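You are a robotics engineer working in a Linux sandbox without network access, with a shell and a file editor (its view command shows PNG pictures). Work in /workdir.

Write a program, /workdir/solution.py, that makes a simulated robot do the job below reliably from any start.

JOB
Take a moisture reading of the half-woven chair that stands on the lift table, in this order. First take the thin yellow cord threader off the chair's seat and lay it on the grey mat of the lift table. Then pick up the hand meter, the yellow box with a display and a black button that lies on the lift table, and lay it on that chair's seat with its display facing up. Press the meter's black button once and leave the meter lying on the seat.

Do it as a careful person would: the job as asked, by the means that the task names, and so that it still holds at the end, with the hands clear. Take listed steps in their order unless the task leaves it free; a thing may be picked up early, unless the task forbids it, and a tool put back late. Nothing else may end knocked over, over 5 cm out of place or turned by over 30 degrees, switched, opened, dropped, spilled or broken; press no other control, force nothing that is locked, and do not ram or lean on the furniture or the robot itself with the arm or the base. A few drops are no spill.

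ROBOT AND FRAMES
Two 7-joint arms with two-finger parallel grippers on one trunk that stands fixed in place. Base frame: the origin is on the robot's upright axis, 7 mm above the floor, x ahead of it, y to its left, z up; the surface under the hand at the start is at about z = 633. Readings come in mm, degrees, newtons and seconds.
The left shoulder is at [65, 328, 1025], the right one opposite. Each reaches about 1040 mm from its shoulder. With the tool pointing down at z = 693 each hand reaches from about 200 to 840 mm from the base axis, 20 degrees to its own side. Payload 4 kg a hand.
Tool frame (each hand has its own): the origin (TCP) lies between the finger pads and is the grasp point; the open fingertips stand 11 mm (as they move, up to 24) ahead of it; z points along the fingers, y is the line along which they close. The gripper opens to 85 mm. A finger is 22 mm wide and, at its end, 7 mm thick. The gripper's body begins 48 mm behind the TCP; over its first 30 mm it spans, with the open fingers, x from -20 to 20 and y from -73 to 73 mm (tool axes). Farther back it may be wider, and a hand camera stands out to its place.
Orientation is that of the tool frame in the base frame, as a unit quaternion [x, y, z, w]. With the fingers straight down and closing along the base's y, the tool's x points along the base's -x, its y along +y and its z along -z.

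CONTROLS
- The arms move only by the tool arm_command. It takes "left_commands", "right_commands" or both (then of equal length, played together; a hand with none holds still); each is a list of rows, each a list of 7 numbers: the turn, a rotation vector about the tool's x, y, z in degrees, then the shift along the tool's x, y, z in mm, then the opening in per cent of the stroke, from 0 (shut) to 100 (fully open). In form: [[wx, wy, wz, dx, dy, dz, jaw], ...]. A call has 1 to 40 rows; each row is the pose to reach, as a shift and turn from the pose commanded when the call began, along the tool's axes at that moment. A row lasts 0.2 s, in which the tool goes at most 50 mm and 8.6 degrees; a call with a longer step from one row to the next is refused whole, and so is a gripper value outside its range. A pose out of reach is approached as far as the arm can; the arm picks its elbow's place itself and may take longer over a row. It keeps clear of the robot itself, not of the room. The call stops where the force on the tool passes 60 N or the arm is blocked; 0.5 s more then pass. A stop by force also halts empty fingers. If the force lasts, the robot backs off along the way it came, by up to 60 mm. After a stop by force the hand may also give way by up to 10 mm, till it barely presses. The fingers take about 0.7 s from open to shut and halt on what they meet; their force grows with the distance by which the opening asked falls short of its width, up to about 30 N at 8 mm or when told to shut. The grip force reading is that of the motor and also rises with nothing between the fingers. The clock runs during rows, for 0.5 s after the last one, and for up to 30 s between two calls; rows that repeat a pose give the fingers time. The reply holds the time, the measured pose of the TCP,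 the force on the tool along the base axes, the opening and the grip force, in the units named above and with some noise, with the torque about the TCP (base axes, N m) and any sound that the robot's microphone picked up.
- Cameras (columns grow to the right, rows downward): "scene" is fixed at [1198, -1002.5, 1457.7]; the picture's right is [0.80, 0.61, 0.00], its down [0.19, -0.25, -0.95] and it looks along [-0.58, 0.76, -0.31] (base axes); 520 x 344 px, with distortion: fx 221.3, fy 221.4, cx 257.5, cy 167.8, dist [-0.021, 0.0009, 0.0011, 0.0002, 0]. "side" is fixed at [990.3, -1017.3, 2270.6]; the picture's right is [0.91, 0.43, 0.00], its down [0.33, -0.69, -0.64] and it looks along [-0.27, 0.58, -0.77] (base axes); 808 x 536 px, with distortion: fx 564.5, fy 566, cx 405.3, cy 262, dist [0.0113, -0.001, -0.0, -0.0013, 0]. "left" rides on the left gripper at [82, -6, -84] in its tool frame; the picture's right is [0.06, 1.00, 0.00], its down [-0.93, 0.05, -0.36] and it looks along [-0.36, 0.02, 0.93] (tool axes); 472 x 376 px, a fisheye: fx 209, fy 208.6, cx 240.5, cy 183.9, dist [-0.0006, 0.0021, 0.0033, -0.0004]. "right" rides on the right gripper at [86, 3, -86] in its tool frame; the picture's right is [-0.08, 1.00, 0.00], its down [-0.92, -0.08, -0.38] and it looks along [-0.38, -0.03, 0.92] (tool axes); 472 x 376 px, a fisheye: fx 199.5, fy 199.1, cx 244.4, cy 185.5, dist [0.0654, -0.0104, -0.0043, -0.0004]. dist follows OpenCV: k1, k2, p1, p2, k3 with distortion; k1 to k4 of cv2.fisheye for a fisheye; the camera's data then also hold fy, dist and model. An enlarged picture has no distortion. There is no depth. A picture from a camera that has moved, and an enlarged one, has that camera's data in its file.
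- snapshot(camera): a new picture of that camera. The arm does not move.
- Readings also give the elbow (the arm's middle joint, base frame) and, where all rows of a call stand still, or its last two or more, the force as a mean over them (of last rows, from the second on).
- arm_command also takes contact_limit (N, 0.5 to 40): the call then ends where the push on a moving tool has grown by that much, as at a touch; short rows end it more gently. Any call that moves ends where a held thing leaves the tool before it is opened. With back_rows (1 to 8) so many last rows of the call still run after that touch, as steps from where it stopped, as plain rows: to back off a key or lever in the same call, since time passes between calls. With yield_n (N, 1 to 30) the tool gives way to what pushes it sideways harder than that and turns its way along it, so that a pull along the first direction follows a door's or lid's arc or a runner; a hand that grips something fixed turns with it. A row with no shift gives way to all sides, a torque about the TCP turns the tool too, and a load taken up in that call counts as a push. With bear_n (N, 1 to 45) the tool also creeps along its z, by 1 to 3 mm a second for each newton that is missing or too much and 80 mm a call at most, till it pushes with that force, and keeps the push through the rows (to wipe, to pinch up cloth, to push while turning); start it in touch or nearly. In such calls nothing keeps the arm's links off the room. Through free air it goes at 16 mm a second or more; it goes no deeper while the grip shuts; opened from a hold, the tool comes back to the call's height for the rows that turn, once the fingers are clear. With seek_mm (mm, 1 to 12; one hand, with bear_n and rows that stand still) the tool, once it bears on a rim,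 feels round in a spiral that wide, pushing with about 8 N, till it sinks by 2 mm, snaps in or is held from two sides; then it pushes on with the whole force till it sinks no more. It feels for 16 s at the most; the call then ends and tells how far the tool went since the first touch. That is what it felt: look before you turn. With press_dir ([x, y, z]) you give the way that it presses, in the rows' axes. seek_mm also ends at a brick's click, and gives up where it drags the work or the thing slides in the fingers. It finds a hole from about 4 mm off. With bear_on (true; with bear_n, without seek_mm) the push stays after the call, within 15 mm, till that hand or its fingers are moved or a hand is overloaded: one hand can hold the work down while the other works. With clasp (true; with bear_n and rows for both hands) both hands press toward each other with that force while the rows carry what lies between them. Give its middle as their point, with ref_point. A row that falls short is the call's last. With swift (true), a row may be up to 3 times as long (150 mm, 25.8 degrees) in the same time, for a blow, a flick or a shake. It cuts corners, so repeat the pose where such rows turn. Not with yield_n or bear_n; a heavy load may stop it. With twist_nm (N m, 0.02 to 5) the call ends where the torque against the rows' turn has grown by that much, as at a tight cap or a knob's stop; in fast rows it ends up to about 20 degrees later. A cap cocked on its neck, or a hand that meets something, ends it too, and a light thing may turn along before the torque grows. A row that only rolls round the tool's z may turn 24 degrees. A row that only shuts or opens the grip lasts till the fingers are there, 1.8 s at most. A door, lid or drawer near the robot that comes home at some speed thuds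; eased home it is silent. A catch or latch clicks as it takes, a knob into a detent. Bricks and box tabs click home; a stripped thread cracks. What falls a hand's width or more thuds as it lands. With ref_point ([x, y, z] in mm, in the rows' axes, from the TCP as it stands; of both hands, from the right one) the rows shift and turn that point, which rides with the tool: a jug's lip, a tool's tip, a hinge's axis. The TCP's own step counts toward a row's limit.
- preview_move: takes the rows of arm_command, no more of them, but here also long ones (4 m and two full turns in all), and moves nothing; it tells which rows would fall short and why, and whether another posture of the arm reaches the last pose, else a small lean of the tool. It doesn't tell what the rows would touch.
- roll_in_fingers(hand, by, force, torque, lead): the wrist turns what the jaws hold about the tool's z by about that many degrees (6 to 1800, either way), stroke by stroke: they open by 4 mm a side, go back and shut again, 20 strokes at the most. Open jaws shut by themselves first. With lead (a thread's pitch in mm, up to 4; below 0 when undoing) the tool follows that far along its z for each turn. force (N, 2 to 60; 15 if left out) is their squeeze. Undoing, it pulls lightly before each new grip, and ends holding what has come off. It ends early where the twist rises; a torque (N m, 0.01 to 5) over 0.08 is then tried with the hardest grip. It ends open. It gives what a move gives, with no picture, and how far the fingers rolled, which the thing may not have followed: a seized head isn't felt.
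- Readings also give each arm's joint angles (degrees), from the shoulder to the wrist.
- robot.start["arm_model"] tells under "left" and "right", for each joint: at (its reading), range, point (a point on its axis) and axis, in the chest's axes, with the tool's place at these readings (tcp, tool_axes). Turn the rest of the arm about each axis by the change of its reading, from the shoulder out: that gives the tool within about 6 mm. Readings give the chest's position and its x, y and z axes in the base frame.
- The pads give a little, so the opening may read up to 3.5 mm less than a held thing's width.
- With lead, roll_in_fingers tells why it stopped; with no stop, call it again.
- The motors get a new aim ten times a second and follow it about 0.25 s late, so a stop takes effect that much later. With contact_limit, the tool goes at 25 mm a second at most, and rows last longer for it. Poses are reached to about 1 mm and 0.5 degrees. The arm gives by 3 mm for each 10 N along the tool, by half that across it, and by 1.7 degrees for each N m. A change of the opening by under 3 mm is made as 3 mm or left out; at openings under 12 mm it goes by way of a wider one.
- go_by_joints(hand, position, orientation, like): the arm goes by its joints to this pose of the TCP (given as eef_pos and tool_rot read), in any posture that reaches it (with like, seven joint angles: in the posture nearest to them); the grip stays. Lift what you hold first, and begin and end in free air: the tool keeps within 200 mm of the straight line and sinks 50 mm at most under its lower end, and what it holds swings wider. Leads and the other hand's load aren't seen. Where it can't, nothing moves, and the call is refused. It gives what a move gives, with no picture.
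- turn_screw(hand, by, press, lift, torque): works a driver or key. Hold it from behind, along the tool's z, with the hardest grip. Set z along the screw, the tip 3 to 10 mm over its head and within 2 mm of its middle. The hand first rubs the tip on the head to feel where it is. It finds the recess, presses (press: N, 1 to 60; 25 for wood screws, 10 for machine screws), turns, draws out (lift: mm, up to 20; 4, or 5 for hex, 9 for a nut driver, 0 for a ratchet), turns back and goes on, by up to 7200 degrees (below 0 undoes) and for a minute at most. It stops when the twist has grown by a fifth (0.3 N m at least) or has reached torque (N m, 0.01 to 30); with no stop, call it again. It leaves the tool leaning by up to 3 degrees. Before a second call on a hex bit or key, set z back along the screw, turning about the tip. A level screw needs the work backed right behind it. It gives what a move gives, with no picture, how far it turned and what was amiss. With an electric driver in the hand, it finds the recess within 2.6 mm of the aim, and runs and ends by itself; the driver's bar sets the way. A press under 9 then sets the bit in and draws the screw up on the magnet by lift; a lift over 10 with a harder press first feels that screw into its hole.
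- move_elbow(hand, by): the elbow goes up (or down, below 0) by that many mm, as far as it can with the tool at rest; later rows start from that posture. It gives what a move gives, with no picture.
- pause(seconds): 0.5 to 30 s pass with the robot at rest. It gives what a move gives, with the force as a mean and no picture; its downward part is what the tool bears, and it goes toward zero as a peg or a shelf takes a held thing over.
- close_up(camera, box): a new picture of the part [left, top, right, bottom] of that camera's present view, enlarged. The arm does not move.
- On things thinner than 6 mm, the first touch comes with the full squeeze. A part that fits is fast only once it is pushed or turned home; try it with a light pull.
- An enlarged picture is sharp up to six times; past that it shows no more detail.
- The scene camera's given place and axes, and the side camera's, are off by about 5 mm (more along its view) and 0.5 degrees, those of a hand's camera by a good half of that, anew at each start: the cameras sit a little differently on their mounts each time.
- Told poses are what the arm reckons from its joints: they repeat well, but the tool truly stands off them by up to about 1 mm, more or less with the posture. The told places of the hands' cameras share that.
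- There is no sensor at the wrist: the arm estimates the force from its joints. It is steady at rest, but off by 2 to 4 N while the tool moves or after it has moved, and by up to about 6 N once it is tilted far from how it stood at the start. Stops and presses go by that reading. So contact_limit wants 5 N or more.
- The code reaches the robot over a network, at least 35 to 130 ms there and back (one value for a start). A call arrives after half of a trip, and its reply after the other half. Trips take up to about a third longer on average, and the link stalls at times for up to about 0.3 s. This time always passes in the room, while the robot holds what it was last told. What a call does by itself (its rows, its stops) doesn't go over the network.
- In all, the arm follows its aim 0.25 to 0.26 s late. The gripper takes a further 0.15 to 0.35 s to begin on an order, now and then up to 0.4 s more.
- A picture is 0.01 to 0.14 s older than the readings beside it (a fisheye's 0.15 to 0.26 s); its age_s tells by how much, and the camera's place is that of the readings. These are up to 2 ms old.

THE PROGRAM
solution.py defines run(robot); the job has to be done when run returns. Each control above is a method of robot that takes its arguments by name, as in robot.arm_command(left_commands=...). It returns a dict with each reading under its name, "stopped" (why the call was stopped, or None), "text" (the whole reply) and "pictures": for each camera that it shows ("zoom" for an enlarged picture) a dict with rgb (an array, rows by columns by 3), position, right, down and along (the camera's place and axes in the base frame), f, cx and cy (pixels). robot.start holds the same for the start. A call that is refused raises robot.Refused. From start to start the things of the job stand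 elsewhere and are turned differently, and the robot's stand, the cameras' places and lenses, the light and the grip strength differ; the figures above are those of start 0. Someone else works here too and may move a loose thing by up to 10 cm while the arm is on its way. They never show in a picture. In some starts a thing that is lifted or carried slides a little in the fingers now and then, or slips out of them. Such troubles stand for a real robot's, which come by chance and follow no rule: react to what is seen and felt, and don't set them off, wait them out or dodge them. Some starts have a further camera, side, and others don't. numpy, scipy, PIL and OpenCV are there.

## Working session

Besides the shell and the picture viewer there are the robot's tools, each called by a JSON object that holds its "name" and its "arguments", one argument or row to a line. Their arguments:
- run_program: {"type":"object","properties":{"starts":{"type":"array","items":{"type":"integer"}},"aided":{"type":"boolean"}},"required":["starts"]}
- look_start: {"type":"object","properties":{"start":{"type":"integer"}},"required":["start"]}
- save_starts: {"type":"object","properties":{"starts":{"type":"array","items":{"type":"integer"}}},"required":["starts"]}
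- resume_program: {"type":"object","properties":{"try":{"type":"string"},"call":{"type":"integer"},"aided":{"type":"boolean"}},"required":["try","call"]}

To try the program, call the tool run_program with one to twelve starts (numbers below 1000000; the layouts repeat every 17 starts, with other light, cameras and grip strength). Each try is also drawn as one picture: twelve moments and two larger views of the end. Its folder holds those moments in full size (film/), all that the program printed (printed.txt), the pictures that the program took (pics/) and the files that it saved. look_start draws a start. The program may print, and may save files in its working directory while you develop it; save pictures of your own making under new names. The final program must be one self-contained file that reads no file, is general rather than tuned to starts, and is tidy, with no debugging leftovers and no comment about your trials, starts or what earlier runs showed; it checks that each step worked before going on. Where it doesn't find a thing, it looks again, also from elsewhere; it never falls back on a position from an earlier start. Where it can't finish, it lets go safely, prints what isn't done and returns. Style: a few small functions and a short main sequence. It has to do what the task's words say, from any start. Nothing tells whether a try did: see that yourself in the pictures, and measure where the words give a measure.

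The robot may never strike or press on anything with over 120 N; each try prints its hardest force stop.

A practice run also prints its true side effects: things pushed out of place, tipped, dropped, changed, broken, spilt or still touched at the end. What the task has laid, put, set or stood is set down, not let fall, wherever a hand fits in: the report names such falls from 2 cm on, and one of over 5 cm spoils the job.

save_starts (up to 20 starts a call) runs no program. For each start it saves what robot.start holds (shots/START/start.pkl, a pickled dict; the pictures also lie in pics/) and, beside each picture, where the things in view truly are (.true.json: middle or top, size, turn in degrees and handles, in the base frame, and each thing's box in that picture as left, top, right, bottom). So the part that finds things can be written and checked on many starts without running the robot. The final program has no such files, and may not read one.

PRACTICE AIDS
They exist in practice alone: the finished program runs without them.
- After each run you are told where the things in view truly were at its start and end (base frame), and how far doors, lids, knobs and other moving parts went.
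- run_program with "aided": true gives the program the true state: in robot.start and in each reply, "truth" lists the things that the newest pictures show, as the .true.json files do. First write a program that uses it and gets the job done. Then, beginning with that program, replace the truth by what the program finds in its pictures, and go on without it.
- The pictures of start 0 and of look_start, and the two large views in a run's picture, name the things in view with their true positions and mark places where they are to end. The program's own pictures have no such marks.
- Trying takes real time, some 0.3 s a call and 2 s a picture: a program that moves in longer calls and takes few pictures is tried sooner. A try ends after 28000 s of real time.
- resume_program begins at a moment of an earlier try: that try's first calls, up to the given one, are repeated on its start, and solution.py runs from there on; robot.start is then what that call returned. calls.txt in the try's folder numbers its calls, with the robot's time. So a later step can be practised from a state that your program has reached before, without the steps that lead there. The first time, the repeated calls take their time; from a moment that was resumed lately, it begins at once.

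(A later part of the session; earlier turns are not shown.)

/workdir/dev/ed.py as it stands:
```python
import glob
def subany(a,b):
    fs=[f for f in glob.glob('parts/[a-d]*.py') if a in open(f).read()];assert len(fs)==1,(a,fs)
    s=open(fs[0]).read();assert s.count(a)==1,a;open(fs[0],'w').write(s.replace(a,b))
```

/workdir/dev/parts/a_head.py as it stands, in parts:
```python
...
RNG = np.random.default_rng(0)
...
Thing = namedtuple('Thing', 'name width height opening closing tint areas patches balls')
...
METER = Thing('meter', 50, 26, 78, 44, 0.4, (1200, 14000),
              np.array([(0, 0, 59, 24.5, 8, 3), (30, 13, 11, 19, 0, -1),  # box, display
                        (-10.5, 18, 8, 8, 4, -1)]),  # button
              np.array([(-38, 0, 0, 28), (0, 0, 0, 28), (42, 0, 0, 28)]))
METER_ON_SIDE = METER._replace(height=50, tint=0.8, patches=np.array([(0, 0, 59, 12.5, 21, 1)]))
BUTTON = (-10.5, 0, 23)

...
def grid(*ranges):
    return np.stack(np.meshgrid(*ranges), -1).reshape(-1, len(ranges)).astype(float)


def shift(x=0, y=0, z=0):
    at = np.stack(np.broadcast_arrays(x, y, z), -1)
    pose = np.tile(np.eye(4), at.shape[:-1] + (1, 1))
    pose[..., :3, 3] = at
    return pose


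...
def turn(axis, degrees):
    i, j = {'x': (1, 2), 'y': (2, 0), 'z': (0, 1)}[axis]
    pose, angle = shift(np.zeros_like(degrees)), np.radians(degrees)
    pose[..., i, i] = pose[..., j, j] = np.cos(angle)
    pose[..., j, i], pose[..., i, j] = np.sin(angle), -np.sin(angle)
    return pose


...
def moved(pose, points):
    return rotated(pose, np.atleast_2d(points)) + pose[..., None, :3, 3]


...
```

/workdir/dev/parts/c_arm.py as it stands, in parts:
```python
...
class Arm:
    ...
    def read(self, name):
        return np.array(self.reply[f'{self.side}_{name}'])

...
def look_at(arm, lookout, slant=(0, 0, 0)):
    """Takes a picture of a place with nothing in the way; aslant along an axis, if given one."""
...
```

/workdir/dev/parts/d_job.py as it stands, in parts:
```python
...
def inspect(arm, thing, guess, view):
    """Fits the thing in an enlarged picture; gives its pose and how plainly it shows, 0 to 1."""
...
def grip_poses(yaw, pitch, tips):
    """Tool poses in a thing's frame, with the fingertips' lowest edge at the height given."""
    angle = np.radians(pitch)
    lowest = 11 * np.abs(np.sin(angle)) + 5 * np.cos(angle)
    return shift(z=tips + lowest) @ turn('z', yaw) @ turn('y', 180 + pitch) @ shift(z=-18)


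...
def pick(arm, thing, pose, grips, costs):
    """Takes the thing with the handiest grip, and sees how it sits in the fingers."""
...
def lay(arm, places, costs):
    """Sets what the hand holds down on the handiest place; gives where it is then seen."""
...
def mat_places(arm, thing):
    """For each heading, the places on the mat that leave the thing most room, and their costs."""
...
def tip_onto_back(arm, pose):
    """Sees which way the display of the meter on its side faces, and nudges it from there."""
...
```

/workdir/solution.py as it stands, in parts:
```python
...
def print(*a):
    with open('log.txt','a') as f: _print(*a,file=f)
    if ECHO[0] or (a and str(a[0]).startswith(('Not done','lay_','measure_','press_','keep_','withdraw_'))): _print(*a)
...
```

```bash
cd /workdir/dev; cat parts/c_arm.py parts/d_job.py; cat build.sh mkresume.sh stage.py
```

```text
# ---------------------------------------------------------------- the arm

def links(start, side, chair, joints):
    """For rows of joint angles: the joints' places, their axes and the tool's pose."""
    model = start['arm_model'][side]
    chest, tool = shift(*start['chest position']), shift(*model['tcp'])
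    chest[:3, :3] = np.transpose(start['chest axes'])
    tool[:3, :3] = np.transpose(model['tool_axes'])
    link = np.tile(inv(chair) @ chest, (len(joints), 1, 1))
    places, axes = [], []
    for point, axis, angle in zip(model['point'], unit(np.array(model['axis'])),
                                  np.radians(joints - model['at']).T[..., None, None]):
        places.append(moved(link, point)[:, 0])
        axes.append(rotated(link, axis))
        twist = np.zeros((4, 4))
        twist[:3] = np.c_[np.cross(np.eye(3), axis), np.cross(point, axis)]
        link = link @ (np.eye(4) + np.sin(angle) * twist + (1 - np.cos(angle)) * (twist @ twist))
    return np.stack(places, 1), np.stack(axes, 1), link @ tool


class Arm:
    """The working arm: its readings, its plain moves and its camera."""

    def __init__(self, robot, side, chair):
        self.robot, self.side, self.chair = robot, side, chair
        self.reply, self.opening = robot.start, 85
        self.load, self.grip = None, None  # the thing taken, and the tool's pose in its frame
        self.low, self.high = np.transpose(robot.start['arm_model'][side]['range'])
        self.low[[3, 5]] = 0  # elbow and wrist stay bent one way

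    def read(self, name):
        return np.array(self.reply[f'{self.side}_{name}'])

    def tool(self):
        pose = shift(*self.read('eef_pos'))
        pose[:3, :3] = Rotation.from_quat(self.read('tool_rot')).as_matrix()
        return inv(self.chair) @ pose

    def height_over(self, pose):
        return (self.tool() - pose)[2, 3]

    def links(self, joints):
        return links(self.robot.start, self.side, self.chair, joints)

    def holds(self):
        return self.load is not None and self.read('finger_gap') > self.opening + 2

    def heard_click(self):
        return 'click' in self.reply['text']

    def call(self, control, **arguments):
        try:
            return getattr(self.robot, control)(**arguments)
        except self.robot.Refused as refusal:
            raise Trouble(f'{control} was refused: {refusal}') from refusal

    def command(self, steps, **options):
        rows = np.c_[steps, np.full(len(steps), self.opening / 0.85)].round(3).tolist()
        self.reply = self.call('arm_command', **{f'{self.side}_commands': rows}, **options)

    def settle(self):
        self.reply = self.call('pause', seconds=0.5)

    def jaws(self, opening):
        if opening != self.opening:
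            self.opening, self.load = min(opening, 85), None
            self.command(np.zeros((2, 6)))

    def glide(self, goal, speed=100, **options):
        """Goes straight toward the goal; gives how far from it the tool has ended."""
        step = inv(self.tool()) @ goal
        spin = Rotation.from_matrix(step[:3, :3]).as_rotvec(degrees=True)
        count = min(40, 1 + int(max(norm(spin) / 6, norm(step[:3, 3]) / (0.2 * speed))))
        self.command(np.linspace(0, np.r_[spin, step[:3, 3]], count + 1)[1:], **options)
        return norm((self.tool() - goal)[:3, 3])

    def line(self, goal):
        if self.glide(goal, 70) > 8 or self.reply['stopped']:
            raise Trouble(self.reply['stopped'] or 'the hand fell short of its goal')

    def sink(self, goal, force=6):
        """Goes slowly toward the goal; tells whether it met something on the way."""
        self.glide(goal, 10, contact_limit=force)
        return bool(self.reply['stopped'])

    def swing(self, joints):
        now = self.read('joint angles')
        pieces = 1 + int((np.abs(joints - now) / [45, 45, 45, 45, 60, 45, 100]).max())
        for posture in np.linspace(now, joints, pieces + 1)[1:]:
            pose = self.chair @ self.links(posture[None])[2][0]
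            quaternion = Rotation.from_matrix(pose[:3, :3]).as_quat()
            self.reply = self.call('go_by_joints', hand=self.side, position=pose[:3, 3].tolist(),
                                   orientation=quaternion.tolist(), like=posture.tolist())
            if self.reply['stopped']:
                raise Trouble(self.reply['stopped'])

    def snapshot(self):
        return in_frame(self.call('snapshot', camera=self.side)['pictures'][self.side], self.chair)

    def close_up(self, view, place, radius):
        """Enlarges the part of the present view that shows a ball round the place."""
        rim = project(view, place + radius * unit(grid(*[(-1, 0, 1)] * 3)))
        low, high = np.clip([rim.min(0), rim.max(0)], 0, view['rgb'].shape[1::-1]).astype(int)
        reply = self.call('close_up', camera=self.side, box=[*low.tolist(), *high.tolist()])
        return in_frame(reply['pictures']['zoom'], self.chair)


# ---------------------------------------------------------------- planning

def solve(arm, goals, joints, rounds):
    """Inverse kinematics from the given angles; tells which of the goals were reached."""
    for _ in range(rounds):
        places, axes, tool = arm.links(joints)
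        error = np.c_[(goals - tool)[:, :3, 3] / 300,
                      np.cross(tool[:, :3, :3], goals[:, :3, :3], axis=1).sum(2) / 2]
        slope = np.dstack([np.cross(axes, tool[:, None, :3, 3] - places) / 300, axes])
        step = slope @ np.linalg.solve(np.swapaxes(slope, 1, 2) @ slope + 0.002 * np.eye(6),
                                       error[..., None])
        step = np.degrees(step[..., 0] / np.maximum(1, 2 * np.abs(step).max(1)))
        joints = np.clip(joints + step, arm.low + 4, arm.high - 4)
    aligned = np.abs(goals - tool)[:, :3, :3].max((1, 2)) < 0.1
    return joints, aligned & (norm(error, axis=1) < 0.005)


def obstacles(arm):
    """Rods for the furniture, the robot's trunk and its resting arm."""
    start, other = arm.robot.start, {'left': 'right', 'right': 'left'}[arm.side]
    places, _, tool = links(start, other, arm.chair, np.array([start[f'{other}_joint angles']]))
    resting = np.vstack([places[0, [1, 3, 5]], tool[0, :3, 3]])
    trunk = moved(inv(arm.chair), TRUNK[:, :6].reshape(-1, 3)).reshape(-1, 6)
    return np.vstack([FURNITURE, np.c_[trunk, TRUNK[:, 6]],
                      np.c_[resting[:-1], resting[1:], (70, 70, 100)]])


def clearance(arm, joints, balls=HAND):
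    """The least gap between the arm, with these balls on its tool, and all around it."""
    places, _, tool = arm.links(joints)
    limbs = [np.linspace(places[:, k], places[:, k + 2], 6, axis=1)[:, 1:] for k in (1, 3)]
    points = np.hstack([*limbs, moved(tool, balls[:, :3])])
    radii = np.r_[70, 70, 70, 75, 90, 75, 65, 60, 60, 65, balls[:, 3]]
    return (np.minimum(rod_distance(points, obstacles(arm)), points[..., 2] - 25) - radii).min(1)


def postures(arm, stations):
    """For each list of poses, to be passed in a row: angles for its first, and their strain."""
    fits = (rod_distance(moved(stations, HAND[:, :3]), FURNITURE) > HAND[:, 3]).all((1, 2))
    tries = np.clip(3000 // (1 + fits.sum()), 7, 60)
    goals, strain = np.repeat(stations, tries, 0), np.repeat(np.where(fits, 0, np.inf), tries)
    now = arm.read('joint angles')
    joints = now + RNG.normal(size=(len(goals), 7)) * [40, 25, 50, 15, 60, 40, 110]
    for goal, rounds in zip(np.swapaxes(goals, 0, 1)[::-1], (30, 12, 12)):
        live = np.isfinite(strain)
        if live.any():
            angles, reached = solve(arm, goal[live], joints[live], rounds)
            joints[live], room = angles, clearance(arm, angles)
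            slack = np.minimum(angles - arm.low - [0, 0, 0, 15, 0, 0, 0], arm.high - angles)
            cost = np.maximum(0, 25 - room) / 5 + np.maximum(0, 18 - slack).sum(1) / 8
            strain[live] = np.where(reached & (room > 0), np.maximum(strain[live], cost), np.inf)
    strain += norm((joints - now) * [1, 1, 1, 1, 1, 1, 0.4], axis=1) / 90
    best = strain.reshape(-1, tries).argmin(1) + tries * np.arange(len(stations))
    return joints[best], strain[best]


def route(arm, goal):
    """Postures to pass so that arm and load keep clear, with the hand over the table."""
    now, balls = arm.read('joint angles'), np.vstack([HAND, FINGERS])
    if arm.holds():
        load = arm.load.balls
        balls = np.vstack([balls, np.c_[moved(inv(arm.grip), load[:, :3]), load[:, 3]]])

    def corners(vias):
        inner = np.clip(vias.reshape(-1, 2, 7), arm.low + 3, arm.high - 3)
        return np.insert(inner, [0, 2], [now, goal], axis=1)

    def steps(vias, count):
        ends = corners(vias)
        between = np.linspace(ends[:, :-1], ends[:, 1:], 2 * count + 1, axis=2)
        return between[:, :, 1::2].reshape(-1, 7)

    def score(vias):
        joints = steps(vias, 10)
        hand = arm.links(joints)[2][:, :3, 3]
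        risk = (np.maximum(0, 45 - clearance(arm, joints, balls)) ** 2
                + np.maximum(0, 30 - depth_inside(TABLE, hand)) ** 2 / 20)
        length = norm(np.diff(hand.reshape(len(vias), -1, 3), axis=1), axis=2).sum(1)
        legs = norm(np.diff(corners(vias), axis=1), axis=2)
        risk = (risk.reshape(len(vias), 3, -1).mean(2) * legs).sum(1)
        return -risk / 150 - length / 10 - norm(legs, axis=1)

    direct = np.linspace(now, goal, 4)[1:3].reshape(1, 14)
    at_ends = clearance(arm, np.array([now, goal]), balls).min() - 3
    if (clearance(arm, steps(direct, 50), balls).min() > min(45, at_ends)
            and np.abs(goal - now)[:6].max() < 35):
        return [goal]
    for spread in (12, 25, 45):
        vias, _ = improve(score, direct, spread, 16, keep=8, brood=60)
        if clearance(arm, steps(vias, 50), balls).min() > min(15, at_ends):
            return list(corners(vias)[0, 1:])
    return []


def travel(arm, goal):
    """Takes the arm to a posture; tells whether there was a way."""
    way = route(arm, goal)
    for posture in way:
        arm.swing(posture)
    return bool(way)


def reach(arm, stations, costs=0):
    """Takes the arm to the first pose of the handiest list of poses; gives that list's index."""
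    joints, strain = postures(arm, stations)
    total = strain + costs
    for index in np.argsort(total)[:min(5, np.isfinite(total).sum())]:
        if travel(arm, joints[index]):
            return index
    raise Trouble('the arm has no clear way there')


def approach(tools):
    """For poses of the tool at work: where it waits, where it sinks from, and they."""
    return np.stack([above(tools, 40) @ shift(z=-45), above(tools), tools], -3)


@contextmanager
def visit(arm, tools, costs):
    """Brings the hand near the handiest pose, gives its index, and afterwards draws back."""
    index = reach(arm, approach(tools), costs)
    wait, hover, _ = approach(tools[index])
    try:
        yield index
    finally:
        if arm.height_over(hover) < -3:
            arm.glide(above(arm.tool(), -arm.height_over(hover)), 50)
        arm.glide(wait)
        if arm.load and arm.reply['stopped']:  # a slip has ended the move early
            arm.glide(wait)


def look_at(arm, lookout, slant=(0, 0, 0)):
    """Takes a picture of a place with nothing in the way; aslant along an axis, if given one."""
    *place, distance = lookout
    yaw, tilt, roll = RNG.uniform((0, 0, 0), (360, 45, 360), (200, 3)).T
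    cameras = (shift(*place) @ turn('z', yaw) @ turn('y', 180 + tilt) @ turn('z', roll)
               @ shift(z=-distance))
    sight = np.linspace(cameras[:, :3, 3], place, 20, axis=1)[:, :-4]
    hidden = np.maximum(0, 35 - rod_distance(sight, FURNITURE).min(1))
    tools = cameras @ turn('y', 12) @ shift(-84, 0, 85)
    reach(arm, tools[:, None], tilt / 20 + hidden / 10 - 20 * np.abs(cameras[:, :3, 2] @ slant))
    return arm.snapshot()


# ---------------------------------------------------------------- looking

def inspect(arm, thing, guess, view):
    """Fits the thing in an enlarged picture; gives its pose and how plainly it shows, 0 to 1."""
    picture = arm.close_up(view, moved(guess, thing.balls[1, :3])[0], 85)
    pool = RNG.normal([0, 0, 0, 0, 1], [5, 5, 0, 7, 0.03], (1000, 5))
    pool[:700, 3] += 180  # it may lie end for end
    pool[:700, 0] += RNG.choice(thing.patches[:, 0], (2, 700)).sum(0)
    row, (body, *marks) = fit_thing(in_frame(picture, arm.chair @ guess), thing, pool)
    return guess @ posed(row[:4]), (body + max(marks, default=0.4)) / 2


def confirm(arm, thing, guess):
    pose, plain = inspect(arm, thing, guess, arm.snapshot())
    if plain < 0.43 or norm(moved(pose - guess, thing.balls[:, :3]), axis=1).max() > 18:
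        raise Trouble(f'the {thing.name} is no longer where it was')
    return pose


def spot(arm, thing, view, places=()):
    """Seeks the thing in the view, and then in enlarged pictures of the places given."""
    for picture in chain([view], (arm.close_up(view, place, 130) for place in places)):
        for level in (SEAT, TABLE):
            pool = guesses(picture, thing, level)
            if len(pool):
                guess = posed(fit_thing(picture, thing, pool)[0][:4])
                pose, plain = inspect(arm, thing, guess, view)
                if plain > 0.53:
                    return pose
    raise Trouble(f'the {thing.name} is not in this view')


def search(arm, thing):
    """Looks for the thing from where the hand is, then from one lookout after another."""
    arm.jaws(thing.opening)
    with suppress(Trouble):
        return spot(arm, thing, arm.snapshot())
    for lookout in sorted(LOOKOUTS, key=lambda lookout: abs(lookout[2] - arm.tool()[2, 3])):
        around = lookout[:3] + grid((-100, 100), (100, -100), [0])
        with suppress(Trouble):
            return spot(arm, thing, look_at(arm, lookout), around)
    raise Trouble(f'the {thing.name} is not to be seen')


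def locate(arm, thing, expected):
    with suppress(Trouble):
        return confirm(arm, thing, expected)
    return search(arm, thing)


def survey_mat(arm):
    return clutter_map(arm.close_up(look_at(arm, LOOKOUTS[1]), (280, 0, 0), 240))


def glance(robot, rise):
    """New pictures of all cameras, taken with both hands raised for a moment."""
    rows = np.linspace((0, 0, 0, 0, 0, 0, 100), (0, 0, 0, 0, 0, -rise, 100), 8)
    robot.arm_command(left_commands=rows.tolist(), right_commands=rows.tolist())
    pictures = [robot.snapshot(camera=name)['pictures'][name] for name in robot.start['pictures']]
    rows[:, 5] *= -1
    robot.arm_command(left_commands=rows.tolist(), right_commands=rows.tolist())
    return pictures


# ---------------------------------------------------------------- handling

def grip_poses(yaw, pitch, tips):
    """Tool poses in a thing's frame, with the fingertips' lowest edge at the height given."""
    angle = np.radians(pitch)
    lowest = 11 * np.abs(np.sin(angle)) + 5 * np.cos(angle)
    return shift(z=tips + lowest) @ turn('z', yaw) @ turn('y', 180 + pitch) @ shift(z=-18)


def prods(place):
    """Tool poses that put the edge of the shut fingertips on a place, and their costs."""
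    yaw, pitch = grid(range(0, 360, 15), (10, 20, 30)).T
    return shift(*place) @ turn('z', yaw) @ turn('y', 180 + pitch) @ shift(11, 0, -24), pitch / 20


def close_in(arm, thing, pose, grip):
    """Brings the hand just over the thing, looking before and after; gives the thing's pose."""
    pose = confirm(arm, thing, pose)
    arm.line(above(pose @ grip))
    return confirm(arm, thing, pose)


def straddle(arm, thing, tool):
    """Lowers the open fingers round the thing, as far as what it lies on allows."""
    for opening, leeway in ((thing.opening, 11), (thing.opening + 16, 22)):
        arm.jaws(opening)
        touched, height = arm.sink(tool), arm.height_over(tool)
        if touched:  # the fingers grow longer as they shut
            arm.line(arm.tool() @ shift(z=(thing.width - opening) / 12))
        if height < leeway:
            return
    raise Trouble(f'the fingers met something beside the {thing.name}')


def pick(arm, thing, pose, grips, costs):
    """Takes the thing with the handiest grip, and sees how it sits in the fingers."""
    if pose[2, 3] < SEAT[0] / 2:
        fingertips = grid((-8, 0, 8), np.multiply((-1, 1), arm.opening / 2 + 6), [18])
        costs = costs + 10 * survey_mat(arm)(moved(pose @ grips, fingertips)).mean(1)
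    with visit(arm, pose @ grips, costs) as index:
        pose = close_in(arm, thing, pose, grips[index])
        straddle(arm, thing, pose @ grips[index])
        arm.jaws(thing.closing)
        arm.load, arm.grip = thing, inv(pose) @ arm.tool()
        arm.glide(above(arm.tool()), 50)
        if arm.reply['stopped'] or arm.read('finger_gap') < thing.width / 2:
            arm.jaws(thing.opening)
    if not arm.holds():
        raise Trouble(f'the {thing.name} has not stayed in the fingers')
    squaring = turn('z', 0.7 * (heading(arm.grip[:3, 1]) % 180 - 90))
    held, _ = inspect(arm, thing, arm.tool() @ inv(arm.grip) @ squaring, arm.snapshot())
    arm.grip = inv(held) @ arm.tool()


def lay(arm, places, costs):
    """Sets what the hand holds down on the handiest place; gives where it is then seen."""
    thing = arm.load
    flat = turn('x', -np.degrees(np.arctan(arm.grip[2, 1] / arm.grip[1, 1])))
    tools = places @ flat @ arm.grip
    with visit(arm, tools, costs) as index:
        if not arm.holds():
            raise Trouble(f'the {thing.name} has slipped out of the fingers')
        arm.line(above(tools[index]))
        touched = arm.sink(above(tools[index], -15))
        if arm.holds() and arm.height_over(tools[index]) > 6:  # it may stand on one end only
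            touched = arm.sink(above(tools[index], -15), force=20)
        if not touched:
            raise Trouble(f'the hand felt no support under the {thing.name}')
        arm.jaws(thing.width + 20)
    return locate(arm, thing, places[index])


def push(arm, tool):
    """Presses the button ever harder, till it clicks or the fingers have got past it."""
    arm.jaws(0)
    arm.line(above(tool, 20))
    arm.sink(above(tool, 4))
    for force in (14, 22, 32, 42):
        if not arm.heard_click() and arm.height_over(tool) > -9:
            arm.command(np.zeros((6, 6)), bear_n=force, press_dir=(-tool[2, :3]).tolist())
    if not arm.heard_click() and not -9 < arm.height_over(tool) < -4:
        raise Trouble('the button has neither clicked nor gone down')


def mat_places(arm, thing):
    """For each heading, the places on the mat that leave the thing most room, and their costs."""
    clutter = survey_mat(arm)
    x, y, _ = cells(MAT_FRONT, 5).reshape(-1, 3).T
    places = shift(x, y, thing.height / 2)[:, None] @ turn('z', np.arange(0, 360, 10))
    body, room = thing.patches[0, 2:4], thing.width / 2 + 11
    footprint = np.vstack([grid(np.linspace(-1, 1, 6), (-1, 0, 1), [0]) * [*body, 0],
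                           grid((-5, 10), (-room, room), [0]), grid(range(25, 86, 6), [0], [0])])
    *bulk, tip = np.moveaxis(moved(places, thing.balls[:, :3]), -2, 0)
    margin = np.minimum(depth_inside(MAT_FRONT, np.array(bulk)).min(0), depth_inside(MAT, tip))
    costs = 3 * np.array([clutter(moved(row, footprint)).sum(1) for row in places])
    costs += np.maximum(0, 15 - margin) / 3
    best = np.argsort(costs, 0)[:30:3], np.arange(36)
    return places[best].reshape(-1, 4, 4), costs[best].ravel()


def seat_places():
    """Places for the meter across the cords of the seat's woven band, and their costs."""
    end, askew = grid((0, 180), range(-20, 21, 10)).T
    return above(shift(*WOVEN_BAND), METER.height / 2) @ turn('z', end + askew), np.abs(askew) / 20


def take_threader(arm):
    pose = search(arm, THREADER)
    end, pitch, askew, lean = grid((0, 180), (-10, 0, 10, 20, 30, 40, 47, 52),
                                   (-44, -38, -28, -14, 0, 14, 28, 38, 44), (0, 8, 15)).T
    facing = turn('z', heading(pose[:3, 0]))
    grips = inv(facing) @ turn('x', lean) @ facing @ shift(-5) @ grip_poses(end + askew, pitch, -15)
    slope = 7 if pose[2, 3] > SEAT[0] else 0
    costs = (askew / 14) ** 2 + ((lean - slope) / 4) ** 2 + (pitch / 30) ** 2
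    pick(arm, THREADER, pose, grips, costs)


def tip_onto_back(arm, pose):
    """Sees which way the display of the meter on its side faces, and nudges it from there."""
    view = look_at(arm, (*pose[:3, 3], 260), slant=pose[:3, 1])
    if moved(inv(pose), view['pose'][:3, 3])[0, 1] < 0:
        pose = pose @ turn('z', 180)
    if inspect(arm, METER, pose @ turn('x', -90), view)[1] < 0.53:
        pose = pose @ turn('z', 180)
    if depth_inside(SEAT if pose[2, 3] > SEAT[0] else TABLE, moved(pose, (0, -70, 0))) < 0:
        raise Trouble('the meter stands too near an edge to be tipped over')
    yaw, pitch = grid((-90, 90), range(-20, 21, 10)).T
    tools = shift(y=36) @ grip_poses(yaw, pitch, -7)
    with visit(arm, pose @ tools, (pitch / 15) ** 2) as index:
        pose[:3, 3] = inspect(arm, METER_ON_SIDE, pose, arm.snapshot())[0][:3, 3]
        arm.line(above(pose @ tools[index]))
        if arm.sink(pose @ tools[index]):
            raise Trouble('the fingers met something beside the meter')
        arm.sink(pose @ shift(0, -45, 26) @ tools[index])  # the face rises as it tips


def find_meter(arm):
    """Gives the meter's pose; rights it first if it has fallen on its side."""
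    with suppress(Trouble):
        return search(arm, METER)
    tip_onto_back(arm, search(arm, METER_ON_SIDE))
    return search(arm, METER)


def take_meter(arm):
    """Takes the meter beside its button, with a grip that also serves for laying it down."""
    pose = find_meter(arm)
    end, pitch, along = grid((0, 180), range(-30, 41, 10), (-36, 15, 30)).T
    grips = shift(along) @ grip_poses(end, pitch, -11)
    places, costs = seat_places()
    strain = postures(arm, approach((places @ grips[:, None]).reshape(-1, 4, 4)))[1]
    costs = (strain.reshape(len(grips), -1) + costs).min(1)
    pick(arm, METER, pose, grips, costs + ((pitch - 10) / 25) ** 2 + np.abs(along) / 8)


# ---------------------------------------------------------------- the job

def take_bearings(robot):
    """Finds the chair and picks the arm nearer to the work."""
    pictures = list(robot.start['pictures'].values())
    for rise, enough in ((0, 0.42), (60, 0.38), (120, 0.33)):
        pictures += glance(robot, rise) if rise else []
        row, fit = find_chair(pictures)
        if fit > enough:
            chair = posed(row)
            return Arm(robot, 'left' if moved(chair, (200, 50, 0))[0, 1] > 0 else 'right', chair)
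    raise Trouble('the chair is not to be seen')


def measure_chair(arm):
    """Places the chair more exactly: by closer looks, and its height by a touch."""
    pictures = [arm.robot.start['pictures'][arm.side],
                look_at(arm, LOOKOUTS[1]), look_at(arm, LOOKOUTS[0])]
    arm.chair = posed(refit_chair(pictures, np.r_[arm.chair[:3, 3], heading(arm.chair[:3, 0])]))
    arm.jaws(0)
    tools, costs = prods(WOVEN_BAND)
    with visit(arm, tools, costs) as index:
        arm.line(above(tools[index]))
        if not arm.sink(above(tools[index], -20)):
            raise Trouble('the seat is not where it was seen')
        arm.chair = above(arm.chair, arm.height_over(tools[index]))


def lay_threader_on_mat(arm):
    if not arm.holds():
        take_threader(arm)
    place = lay(arm, *mat_places(arm, THREADER))[:3, 3]
    if place[2] > SEAT[0] or depth_inside(MAT_FRONT, place) < 0:
        raise Trouble('the cord threader has not come to lie on the mat')


def on_seat(pose):
    return pose[2, 3] > SEAT[0] and depth_inside(SEAT, pose[:3, 3]) > 55


def lay_meter_on_seat(arm):
    if not arm.holds():
        take_meter(arm)
    meter = lay(arm, *seat_places())
    if not on_seat(meter):
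        raise Trouble('the meter has not come to lie on the seat')
    return meter


def keep_meter_on_seat(arm):
    """Gives the meter's pose; lays it back first if it has left the seat."""
    if not arm.holds():
        meter = find_meter(arm)
        if on_seat(meter):
            return meter
    return lay_meter_on_seat(arm)


def press_button(arm):
    meter = keep_meter_on_seat(arm)
    tools, costs = prods(BUTTON)
    with visit(arm, meter @ tools, costs) as index:
        push(arm, close_in(arm, METER, meter, tools[index]) @ tools[index])


def withdraw_hand(arm):
    """Sets down what the hand may still hold, and takes the arm back to where it began."""
    if arm.holds():
        lay(arm, *mat_places(arm, arm.load))
    if not travel(arm, np.array(arm.robot.start[f'{arm.side}_joint angles'])):
        raise Trouble('the arm has no clear way back')


def persist(step, arm):
    """Tries a step up to six times; tells whether it is done."""
    for _ in range(6):
        try:
            arm.settle()
            step(arm)
            return True
        except Trouble as trouble:
            print(f'{step.__name__}: {trouble}')
    return False


def run(robot):
    try:
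        arm = take_bearings(robot)
    except Trouble as trouble:
        print(f'Not done: the whole job, as {trouble}')
        return
    steps = [measure_chair, lay_threader_on_mat, lay_meter_on_seat, press_button,
             keep_meter_on_seat]
    while steps and persist(steps[0], arm):
        steps.pop(0)
    if not persist(withdraw_hand, arm):
        steps.append(withdraw_hand)
    if steps:
        print('Not done:', ', '.join(step.__name__.replace('_', ' ') for step in steps))
#!/bin/bash
# usage: build.sh aid|dev|final
cd /workdir/dev/parts
case $1 in
 aid) cat a_head.py b_see.py c_arm.py d_job.py y_aid.py z_log.py;;
 dev) cat a_head.py b_see.py c_arm.py d_job.py z_log.py;;
 final) cat a_head.py b_see.py c_arm.py d_job.py;;
esac > ${2:-/workdir/solution.py}
#!/bin/bash
# mkresume.sh TRY SIDE STEPS [extra.py]
./build.sh dev
python - "$1" "$2" "$3" >> ../solution.py <<'PY'
import sys,re,pickle,json,numpy as np
t=sys.argv[1];n=int(t.split('start')[1])%17
m=pickle.load(open(f'/workdir/shots/{n}/start.pkl','rb'))['arm_model']
print('\nMODEL=',repr(json.loads(json.dumps(m,default=lambda a:np.asarray(a).tolist()))))
l=open(f'/workdir/runs/{t}/log.txt').read().strip().split('\n')[-1]
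print('CHAIR=',[float(x) for x in re.findall(r'-?\d+\.?\d*',l)[:4]]);print('SIDE=',repr(sys.argv[2]))
PY
[ -n "$4" ] && cat $4 >> ../solution.py
echo "STEPS=[$3]" >> ../solution.py
cat resume_tail.py >> ../solution.py
def transfer(arm,P,grips,places,width):
    st=postures(arm,approach((places@grips[:,None]).reshape(-1,4,4)))[1].reshape(len(grips),-1).min(1)
    arm.jaws(width+28)
    with visit(arm,P@grips,st) as i:
        arm.line(above(P@grips[i]));arm.glide(P@grips[i],30);arm.jaws(width-8);arm.load=METER;arm.grip=grips[i]
    with visit(arm,places@grips[i],0) as k:
        T=places[k]@grips[i];arm.line(above(T));arm.sink(above(T,-10));arm.jaws(width+28)
        arm.glide(arm.tool()@shift(z=-40))
    arm.snapshot();t=LOG[0].T['moisture meter'];c=moved(inv(arm.chair),t['centre'])[0];width<30 and _print('staged',c,t['tilt'],'faces',places[k][:2,2])
    return places[k]
def to_side(arm,yaws=None,at=(330,110)):
    arm.jaws(78);look_at(arm,LOOKOUTS[1])
    P=true_pose(LOG[0].T,arm.chair,METER)
    g=shift(34)@grip_poses(*grid((0,180),(-45,-40,-35,-30,-25,-20,20,25,30,35,40,45)).T,-9);g=g[g[:,0,2]<0]
    E=transfer(arm,P,g,shift(340,110,59)@turn('z',np.arange(0,360,15.))@turn('y',-90),50)
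    v=turn('y',90)@grip_poses(np.array([0,180.]),np.array([0,0.]),32)
    E=transfer(arm,E,v,E@turn('x',np.array([90,-90.])),50)
    S=turn('x',np.array([90,-90.]))
    best=None
    for s in S:
        try: return transfer(arm,E,inv(s)@g,shift(*at,25)@turn('z',np.arange(0,360,15.) if yaws is None else np.array(yaws,float))@s,26)
        except Trouble as e: pass
    raise RuntimeError


def stage(arm):
    if STAGED: return
    STAGED.append(1);arm.opening=1
    S=shift(330.3,111.1,25)@turn('z',30)@turn('x',-90)
    for k,yaw in enumerate(YAWS):
      try:
        if k: S=to_side(arm)
        if yaw:
            up=turn('x',90*np.sign(S[2,1]))
            g=inv(up)@shift(22)@grip_poses(*grid((0,180),(-10,0,10)).T,0)
            S=transfer(arm,S,g,(shift(320,110,25)@turn('z',yaw)@shift(*-S[:3,3])@S)[None],26)
        try: tip_onto_back(arm,search(arm,METER_ON_SIDE))
        except Trouble as e: _print('TIP',e)
        arm.snapshot();t=LOG[0].T['moisture meter'];_print('  ->',moved(inv(arm.chair),t['centre'])[0],t['tilt'])
        if t['tilt']>20: return
        P=true_pose(LOG[0].T,arm.chair,METER)
        transfer(arm,P,shift(10)@grip_poses(np.array([0,180.]),np.array([10,10.]),-9),(shift(335,110,13)@turn('z',89))[None],50)
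      except Trouble as e: _print('STAGE',e);return
STAGED=[];YAWS=[0,60,180,240,120]
```

```bash
cd /workdir/dev; cp -r parts parts_v7; cat resume_tail.py; python - <<'E'
from ed import subany
subany('''METER_ON_SIDE = METER._replace(height=50, tint=0.8, patches=np.array([(0, 0, 59, 12.5, 21, 1)]))
''','''METER_ON_SIDE = Thing('meter', 26, 50, 62, 20, 0.8, METER.areas,
                      np.array([(0, 0, 59, 12.5, 21, 1)]), METER.balls)
''')
subany('''    pool[:700, 3] += 180  # it may lie end for end
    pool[:700, 0] += RNG.choice(thing.patches[:, 0], (2, 700)).sum(0)
''','''    if len(thing.patches) > 1:  # it may lie end for end
        pool[:700, 3] += 180
        pool[:700, 0] += RNG.choice(thing.patches[:, 0], (2, 700)).sum(0)
''')
s=open('parts/d_job.py').read() if 'def tip_onto_back' in open('parts/d_job.py').read() else open('parts/c_arm.py').read()
old=s[s.index('def tip_onto_back'):s.index('def find_meter')]
subany(old,'''def tip_onto_back(arm, pose):
    """Sees which way the display of the meter on its side faces, and lays it over backward."""
    view = look_at(arm, (*pose[:3, 3], 260), slant=pose[:3, 1])
    if moved(inv(pose), view['pose'][:3, 3])[0, 1] < 0:
        pose = pose @ turn('z', 180)
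    if inspect(arm, METER, pose @ turn('x', -90), view)[1] < 0.53:
        pose = pose @ turn('z', 180)
    end, pitch = grid((0, 180), (-10, 0, 10)).T
    pick(arm, METER_ON_SIDE, pose, grip_poses(end, pitch, 13), np.abs(pitch) / 10)
    places, costs = mat_places(arm, METER)
    arm.load = METER
    lay(arm, places @ shift(0, 25, -13) @ turn('x', 42) @ shift(0, 13, 25), costs)


''')
E
./mkresume.sh 028_start28568 right "stage" stage.py
```

```text
def _resumed(robot):
    robot.start=dict(robot.start);robot.start.setdefault('arm_model',MODEL)
    arm=Arm(robot,SIDE,posed(np.array(CHAIR)));arm.opening=0
    steps=list(STEPS)
    while steps and persist(steps[0],arm): steps.pop(0)
    _print('left',steps)
_run=_resumed
```

{"name": "resume_program", "arguments": {
  "try": "047_start28568",
  "call": 105,
  "aided": true
}}

```text
start 28568: the program ran to its end; ended at 241 s after 47 calls; force stops 0; side effects: none; picture: runs/049_start28568/film.png
truly, at the start (base frame, mm): cord threader middle [810.0, -146.0, 1084.0], turned -120.0 degrees; lift table mat top [600.0, -63.0, 635.0], turned -134.0 degrees; moisture meter middle [562.0, -442.0, 648.0], turned -134.0 degrees; half-woven chair middle [673.0, -115.0, 1030.0], turned -131.0 degrees; moisture meter read button middle [550.0, -430.0, 666.0], slid to -0.0 (shut 0.0, open 4.0); dark tie cord middle [380.0, -300.0, 789.0]
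truly, at the end (base frame, mm): cord threader middle [452.0, -291.0, 643.0], turned -92.0 degrees; lift table mat top [600.0, -63.0, 635.0], turned -134.0 degrees; moisture meter middle [324.0, -308.0, 654.0], turned 167.0 degrees; half-woven chair middle [673.0, -115.0, 1030.0], turned -131.0 degrees; moisture meter read button middle [326.0, -294.0, 675.0], slid to -0.0 (shut 0.0, open 4.0); dark tie cord middle [380.0, -300.0, 789.0]; awl middle [443.0, -366.0, 649.0], turned 7.0 degrees; blue pliers handle middle [324.0, -261.0, 641.0], turned to 61.6 degrees (shut 0.0, open 110.0); pliers middle [393.0, -262.0, 641.0], turned -112.0 degrees; packing wedge middle [514.0, -234.0, 644.0], turned 111.0 degrees; black strap end middle [216.0, -229.0, 528.0]; air stapler trigger middle [700.0, -500.0, 646.0], slid to -0.0 (shut 0.0, open 6.0); air stapler middle [668.0, -527.0, 648.0], turned -134.0 degrees
truly, parts that move: moisture meter read button slides from 0 (shut) to 4 (open) mm: -0 at the start, -0 to -0 on the way, -0 at the end; air stapler trigger slides from 0 (shut) to 6 (open) mm: -0 at the start, -0 to -0 on the way, -0 at the end; blue pliers handle turns from 0 (shut) to 110 (open) degrees: 62 at the start, 61.6 to 62 on the way, 61.6 at the end; lift table platform slides from -200 (shut) to 120 (open) mm: -0 at the start, -0 to -0 on the way, -0 at the end
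  -> [ 378.6 -132.4   19.1] 10
STAGE the arm has no clear way there
left []
```

```bash
cd /workdir/dev; python - <<'E'
from ed import subany
subany('''    places, costs = mat_places(arm, METER)
    arm.load = METER
    lay(arm, places @ shift(0, 25, -13) @ turn('x', 42) @ shift(0, 13, 25), costs)
''','''    end, askew = grid((0, 180), range(-75, 91, 15)).T
    past_balance = shift(0, 25, -25) @ turn('x', 42) @ shift(0, 13, 25)
    arm.load = METER
    lay(arm, pose @ turn('z', end + askew) @ past_balance, np.abs(askew) / 20)
''')
E
./mkresume.sh 028_start28568 right "stage" stage.py
```

```text
(no output)
```

{"name": "resume_program", "arguments": {
  "try": "047_start28568",
  "call": 105,
  "aided": true
}}

```text
start 28568: the program ran to its end; ended at 1155 s after 557 calls; force stops 0; side effects: none; picture: runs/050_start28568/film.png
truly, at the start (base frame, mm): cord threader middle [810.0, -146.0, 1084.0], turned -120.0 degrees; lift table mat top [600.0, -63.0, 635.0], turned -134.0 degrees; moisture meter middle [562.0, -442.0, 648.0], turned -134.0 degrees; half-woven chair middle [673.0, -115.0, 1030.0], turned -131.0 degrees; moisture meter read button middle [550.0, -430.0, 666.0], slid to -0.0 (shut 0.0, open 4.0); dark tie cord middle [380.0, -300.0, 789.0]
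truly, at the end (base frame, mm): cord threader middle [452.0, -291.0, 643.0], turned -92.0 degrees; lift table mat top [600.0, -63.0, 635.0], turned -134.0 degrees; moisture meter middle [541.0, -442.0, 648.0], turned -132.0 degrees; half-woven chair middle [673.0, -115.0, 1030.0], turned -131.0 degrees; moisture meter read button middle [529.0, -430.0, 666.0], slid to -0.0 (shut 0.0, open 4.0); awl middle [443.0, -366.0, 649.0], turned 7.0 degrees; air stapler trigger middle [700.0, -500.0, 646.0], slid to -0.0 (shut 0.0, open 6.0); air stapler middle [668.0, -527.0, 648.0], turned -134.0 degrees; dark tie cord middle [380.0, -300.0, 789.0]; packing wedge middle [514.0, -234.0, 644.0], turned 111.0 degrees; pliers middle [393.0, -262.0, 641.0], turned -112.0 degrees; blue pliers handle middle [324.0, -262.0, 641.0], turned to 62.0 degrees (shut 0.0, open 110.0); lift table platform middle [707.0, -157.0, 609.0], slid to -0.0 (shut -200.0, open 120.0); black strap end middle [216.0, -229.0, 528.0]
truly, parts that move: moisture meter read button slides from 0 (shut) to 4 (open) mm: -0 at the start, -0 to -0 on the way, -0 at the end; air stapler trigger slides from 0 (shut) to 6 (open) mm: -0 at the start, -0 to -0 on the way, -0 at the end; blue pliers handle turns from 0 (shut) to 110 (open) degrees: 62 at the start, 62 to 62 on the way, 62 at the end; lift table platform slides from -200 (shut) to 120 (open) mm: -0 at the start, -0 to -0 on the way, -0 at the end; lift table outer arms turns from -30 (shut) to 25 (open) degrees: -0 at the start, -0 to -0 on the way, -0 at the end; lift table inner arms turns from -60 (shut) to 50 (open) degrees: -0 at the start, -0 to -0 on the way, -0 at the end; lift table pump pedal turns from 0 (shut) to 30 (open) degrees: -0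 at the start, -0 to -0 on the way, -0 at the end
  -> [310.8 114.7  13.1] 0
staged [335.7 116.8  25.1] 90 faces [ 0.7 -0.7]
staged [317.4 119.3  25.1] 90 faces [1.  0.3]
  -> [313.  115.3  13.1] 0
staged [337.7 114.5  25.1] 90 faces [-0.3  1. ]
staged [312.5 108.3  25.1] 90 faces [ 0.3 -1. ]
  -> [324.7 121.7  13.1] 0
staged [335.  117.5  25.1] 90 faces [ 0.7 -0.7]
staged [322.1 103.4  25.1] 90 faces [-1.  -0.3]
  -> [319.4 105.   13.1] 0
staged [336.3 114.6  25.1] 90 faces [-0.5  0.9]
staged [313.  115.3  25.1] 90 faces [-0.5 -0.9]
  -> [320.2 107.1  13.1] 0
left []
```

```bash
cd /workdir/dev; python - <<'E'
from ed import subany
subany('''# A thing's x runs along it and its y is gripped. Patches make up its look from above:
# (x, z, half length, half width, half height, weight), negative for a spot in the yellow.
''','''# A thing's x runs along it and its y is gripped; the jaws go from opening to closing. Tint
# is how yellow it is at least, and areas bound its blob. Patches make up its look from above:
# (x, z, half length, half width, half height, weight), negative for a spot in the yellow.
''')
subany('''    arm.load = METER
    lay(arm, pose @''','''    arm.load = METER  # so the jaws open wide enough for it to tip
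    lay(arm, pose @''')
E
./build.sh final; cp -r parts parts_v8; cp ../solution.py final_v8.py; wc -l ../solution.py; awk 'length>100' ../solution.py; python -m pyflakes ../solution.py 2>&1 | head; python - <<'E'
import ast,re
s=open('/workdir/solution.py').read();t=ast.parse(s)
names=[n.name for n in ast.walk(t) if isinstance(n,(ast.FunctionDef,ast.ClassDef))]+[x.id for n in t.body if isinstance(n,ast.Assign) for x in n.targets]
print([n for n in names if len(re.findall(r'\b'+n+r'\b',s))<2])
print([ (n, n%17) for n in range(30005,30005+12*103,103)])
E
grep -n "open(\|truth\|pickle\|LOG" ../solution.py
```

```text
883 ../solution.py
python3.13: No module named pyflakes
['run', '__init__']
[(30005, 0), (30108, 1), (30211, 2), (30314, 3), (30417, 4), (30520, 5), (30623, 6), (30726, 7), (30829, 8), (30932, 9), (31035, 10), (31138, 11)]
```

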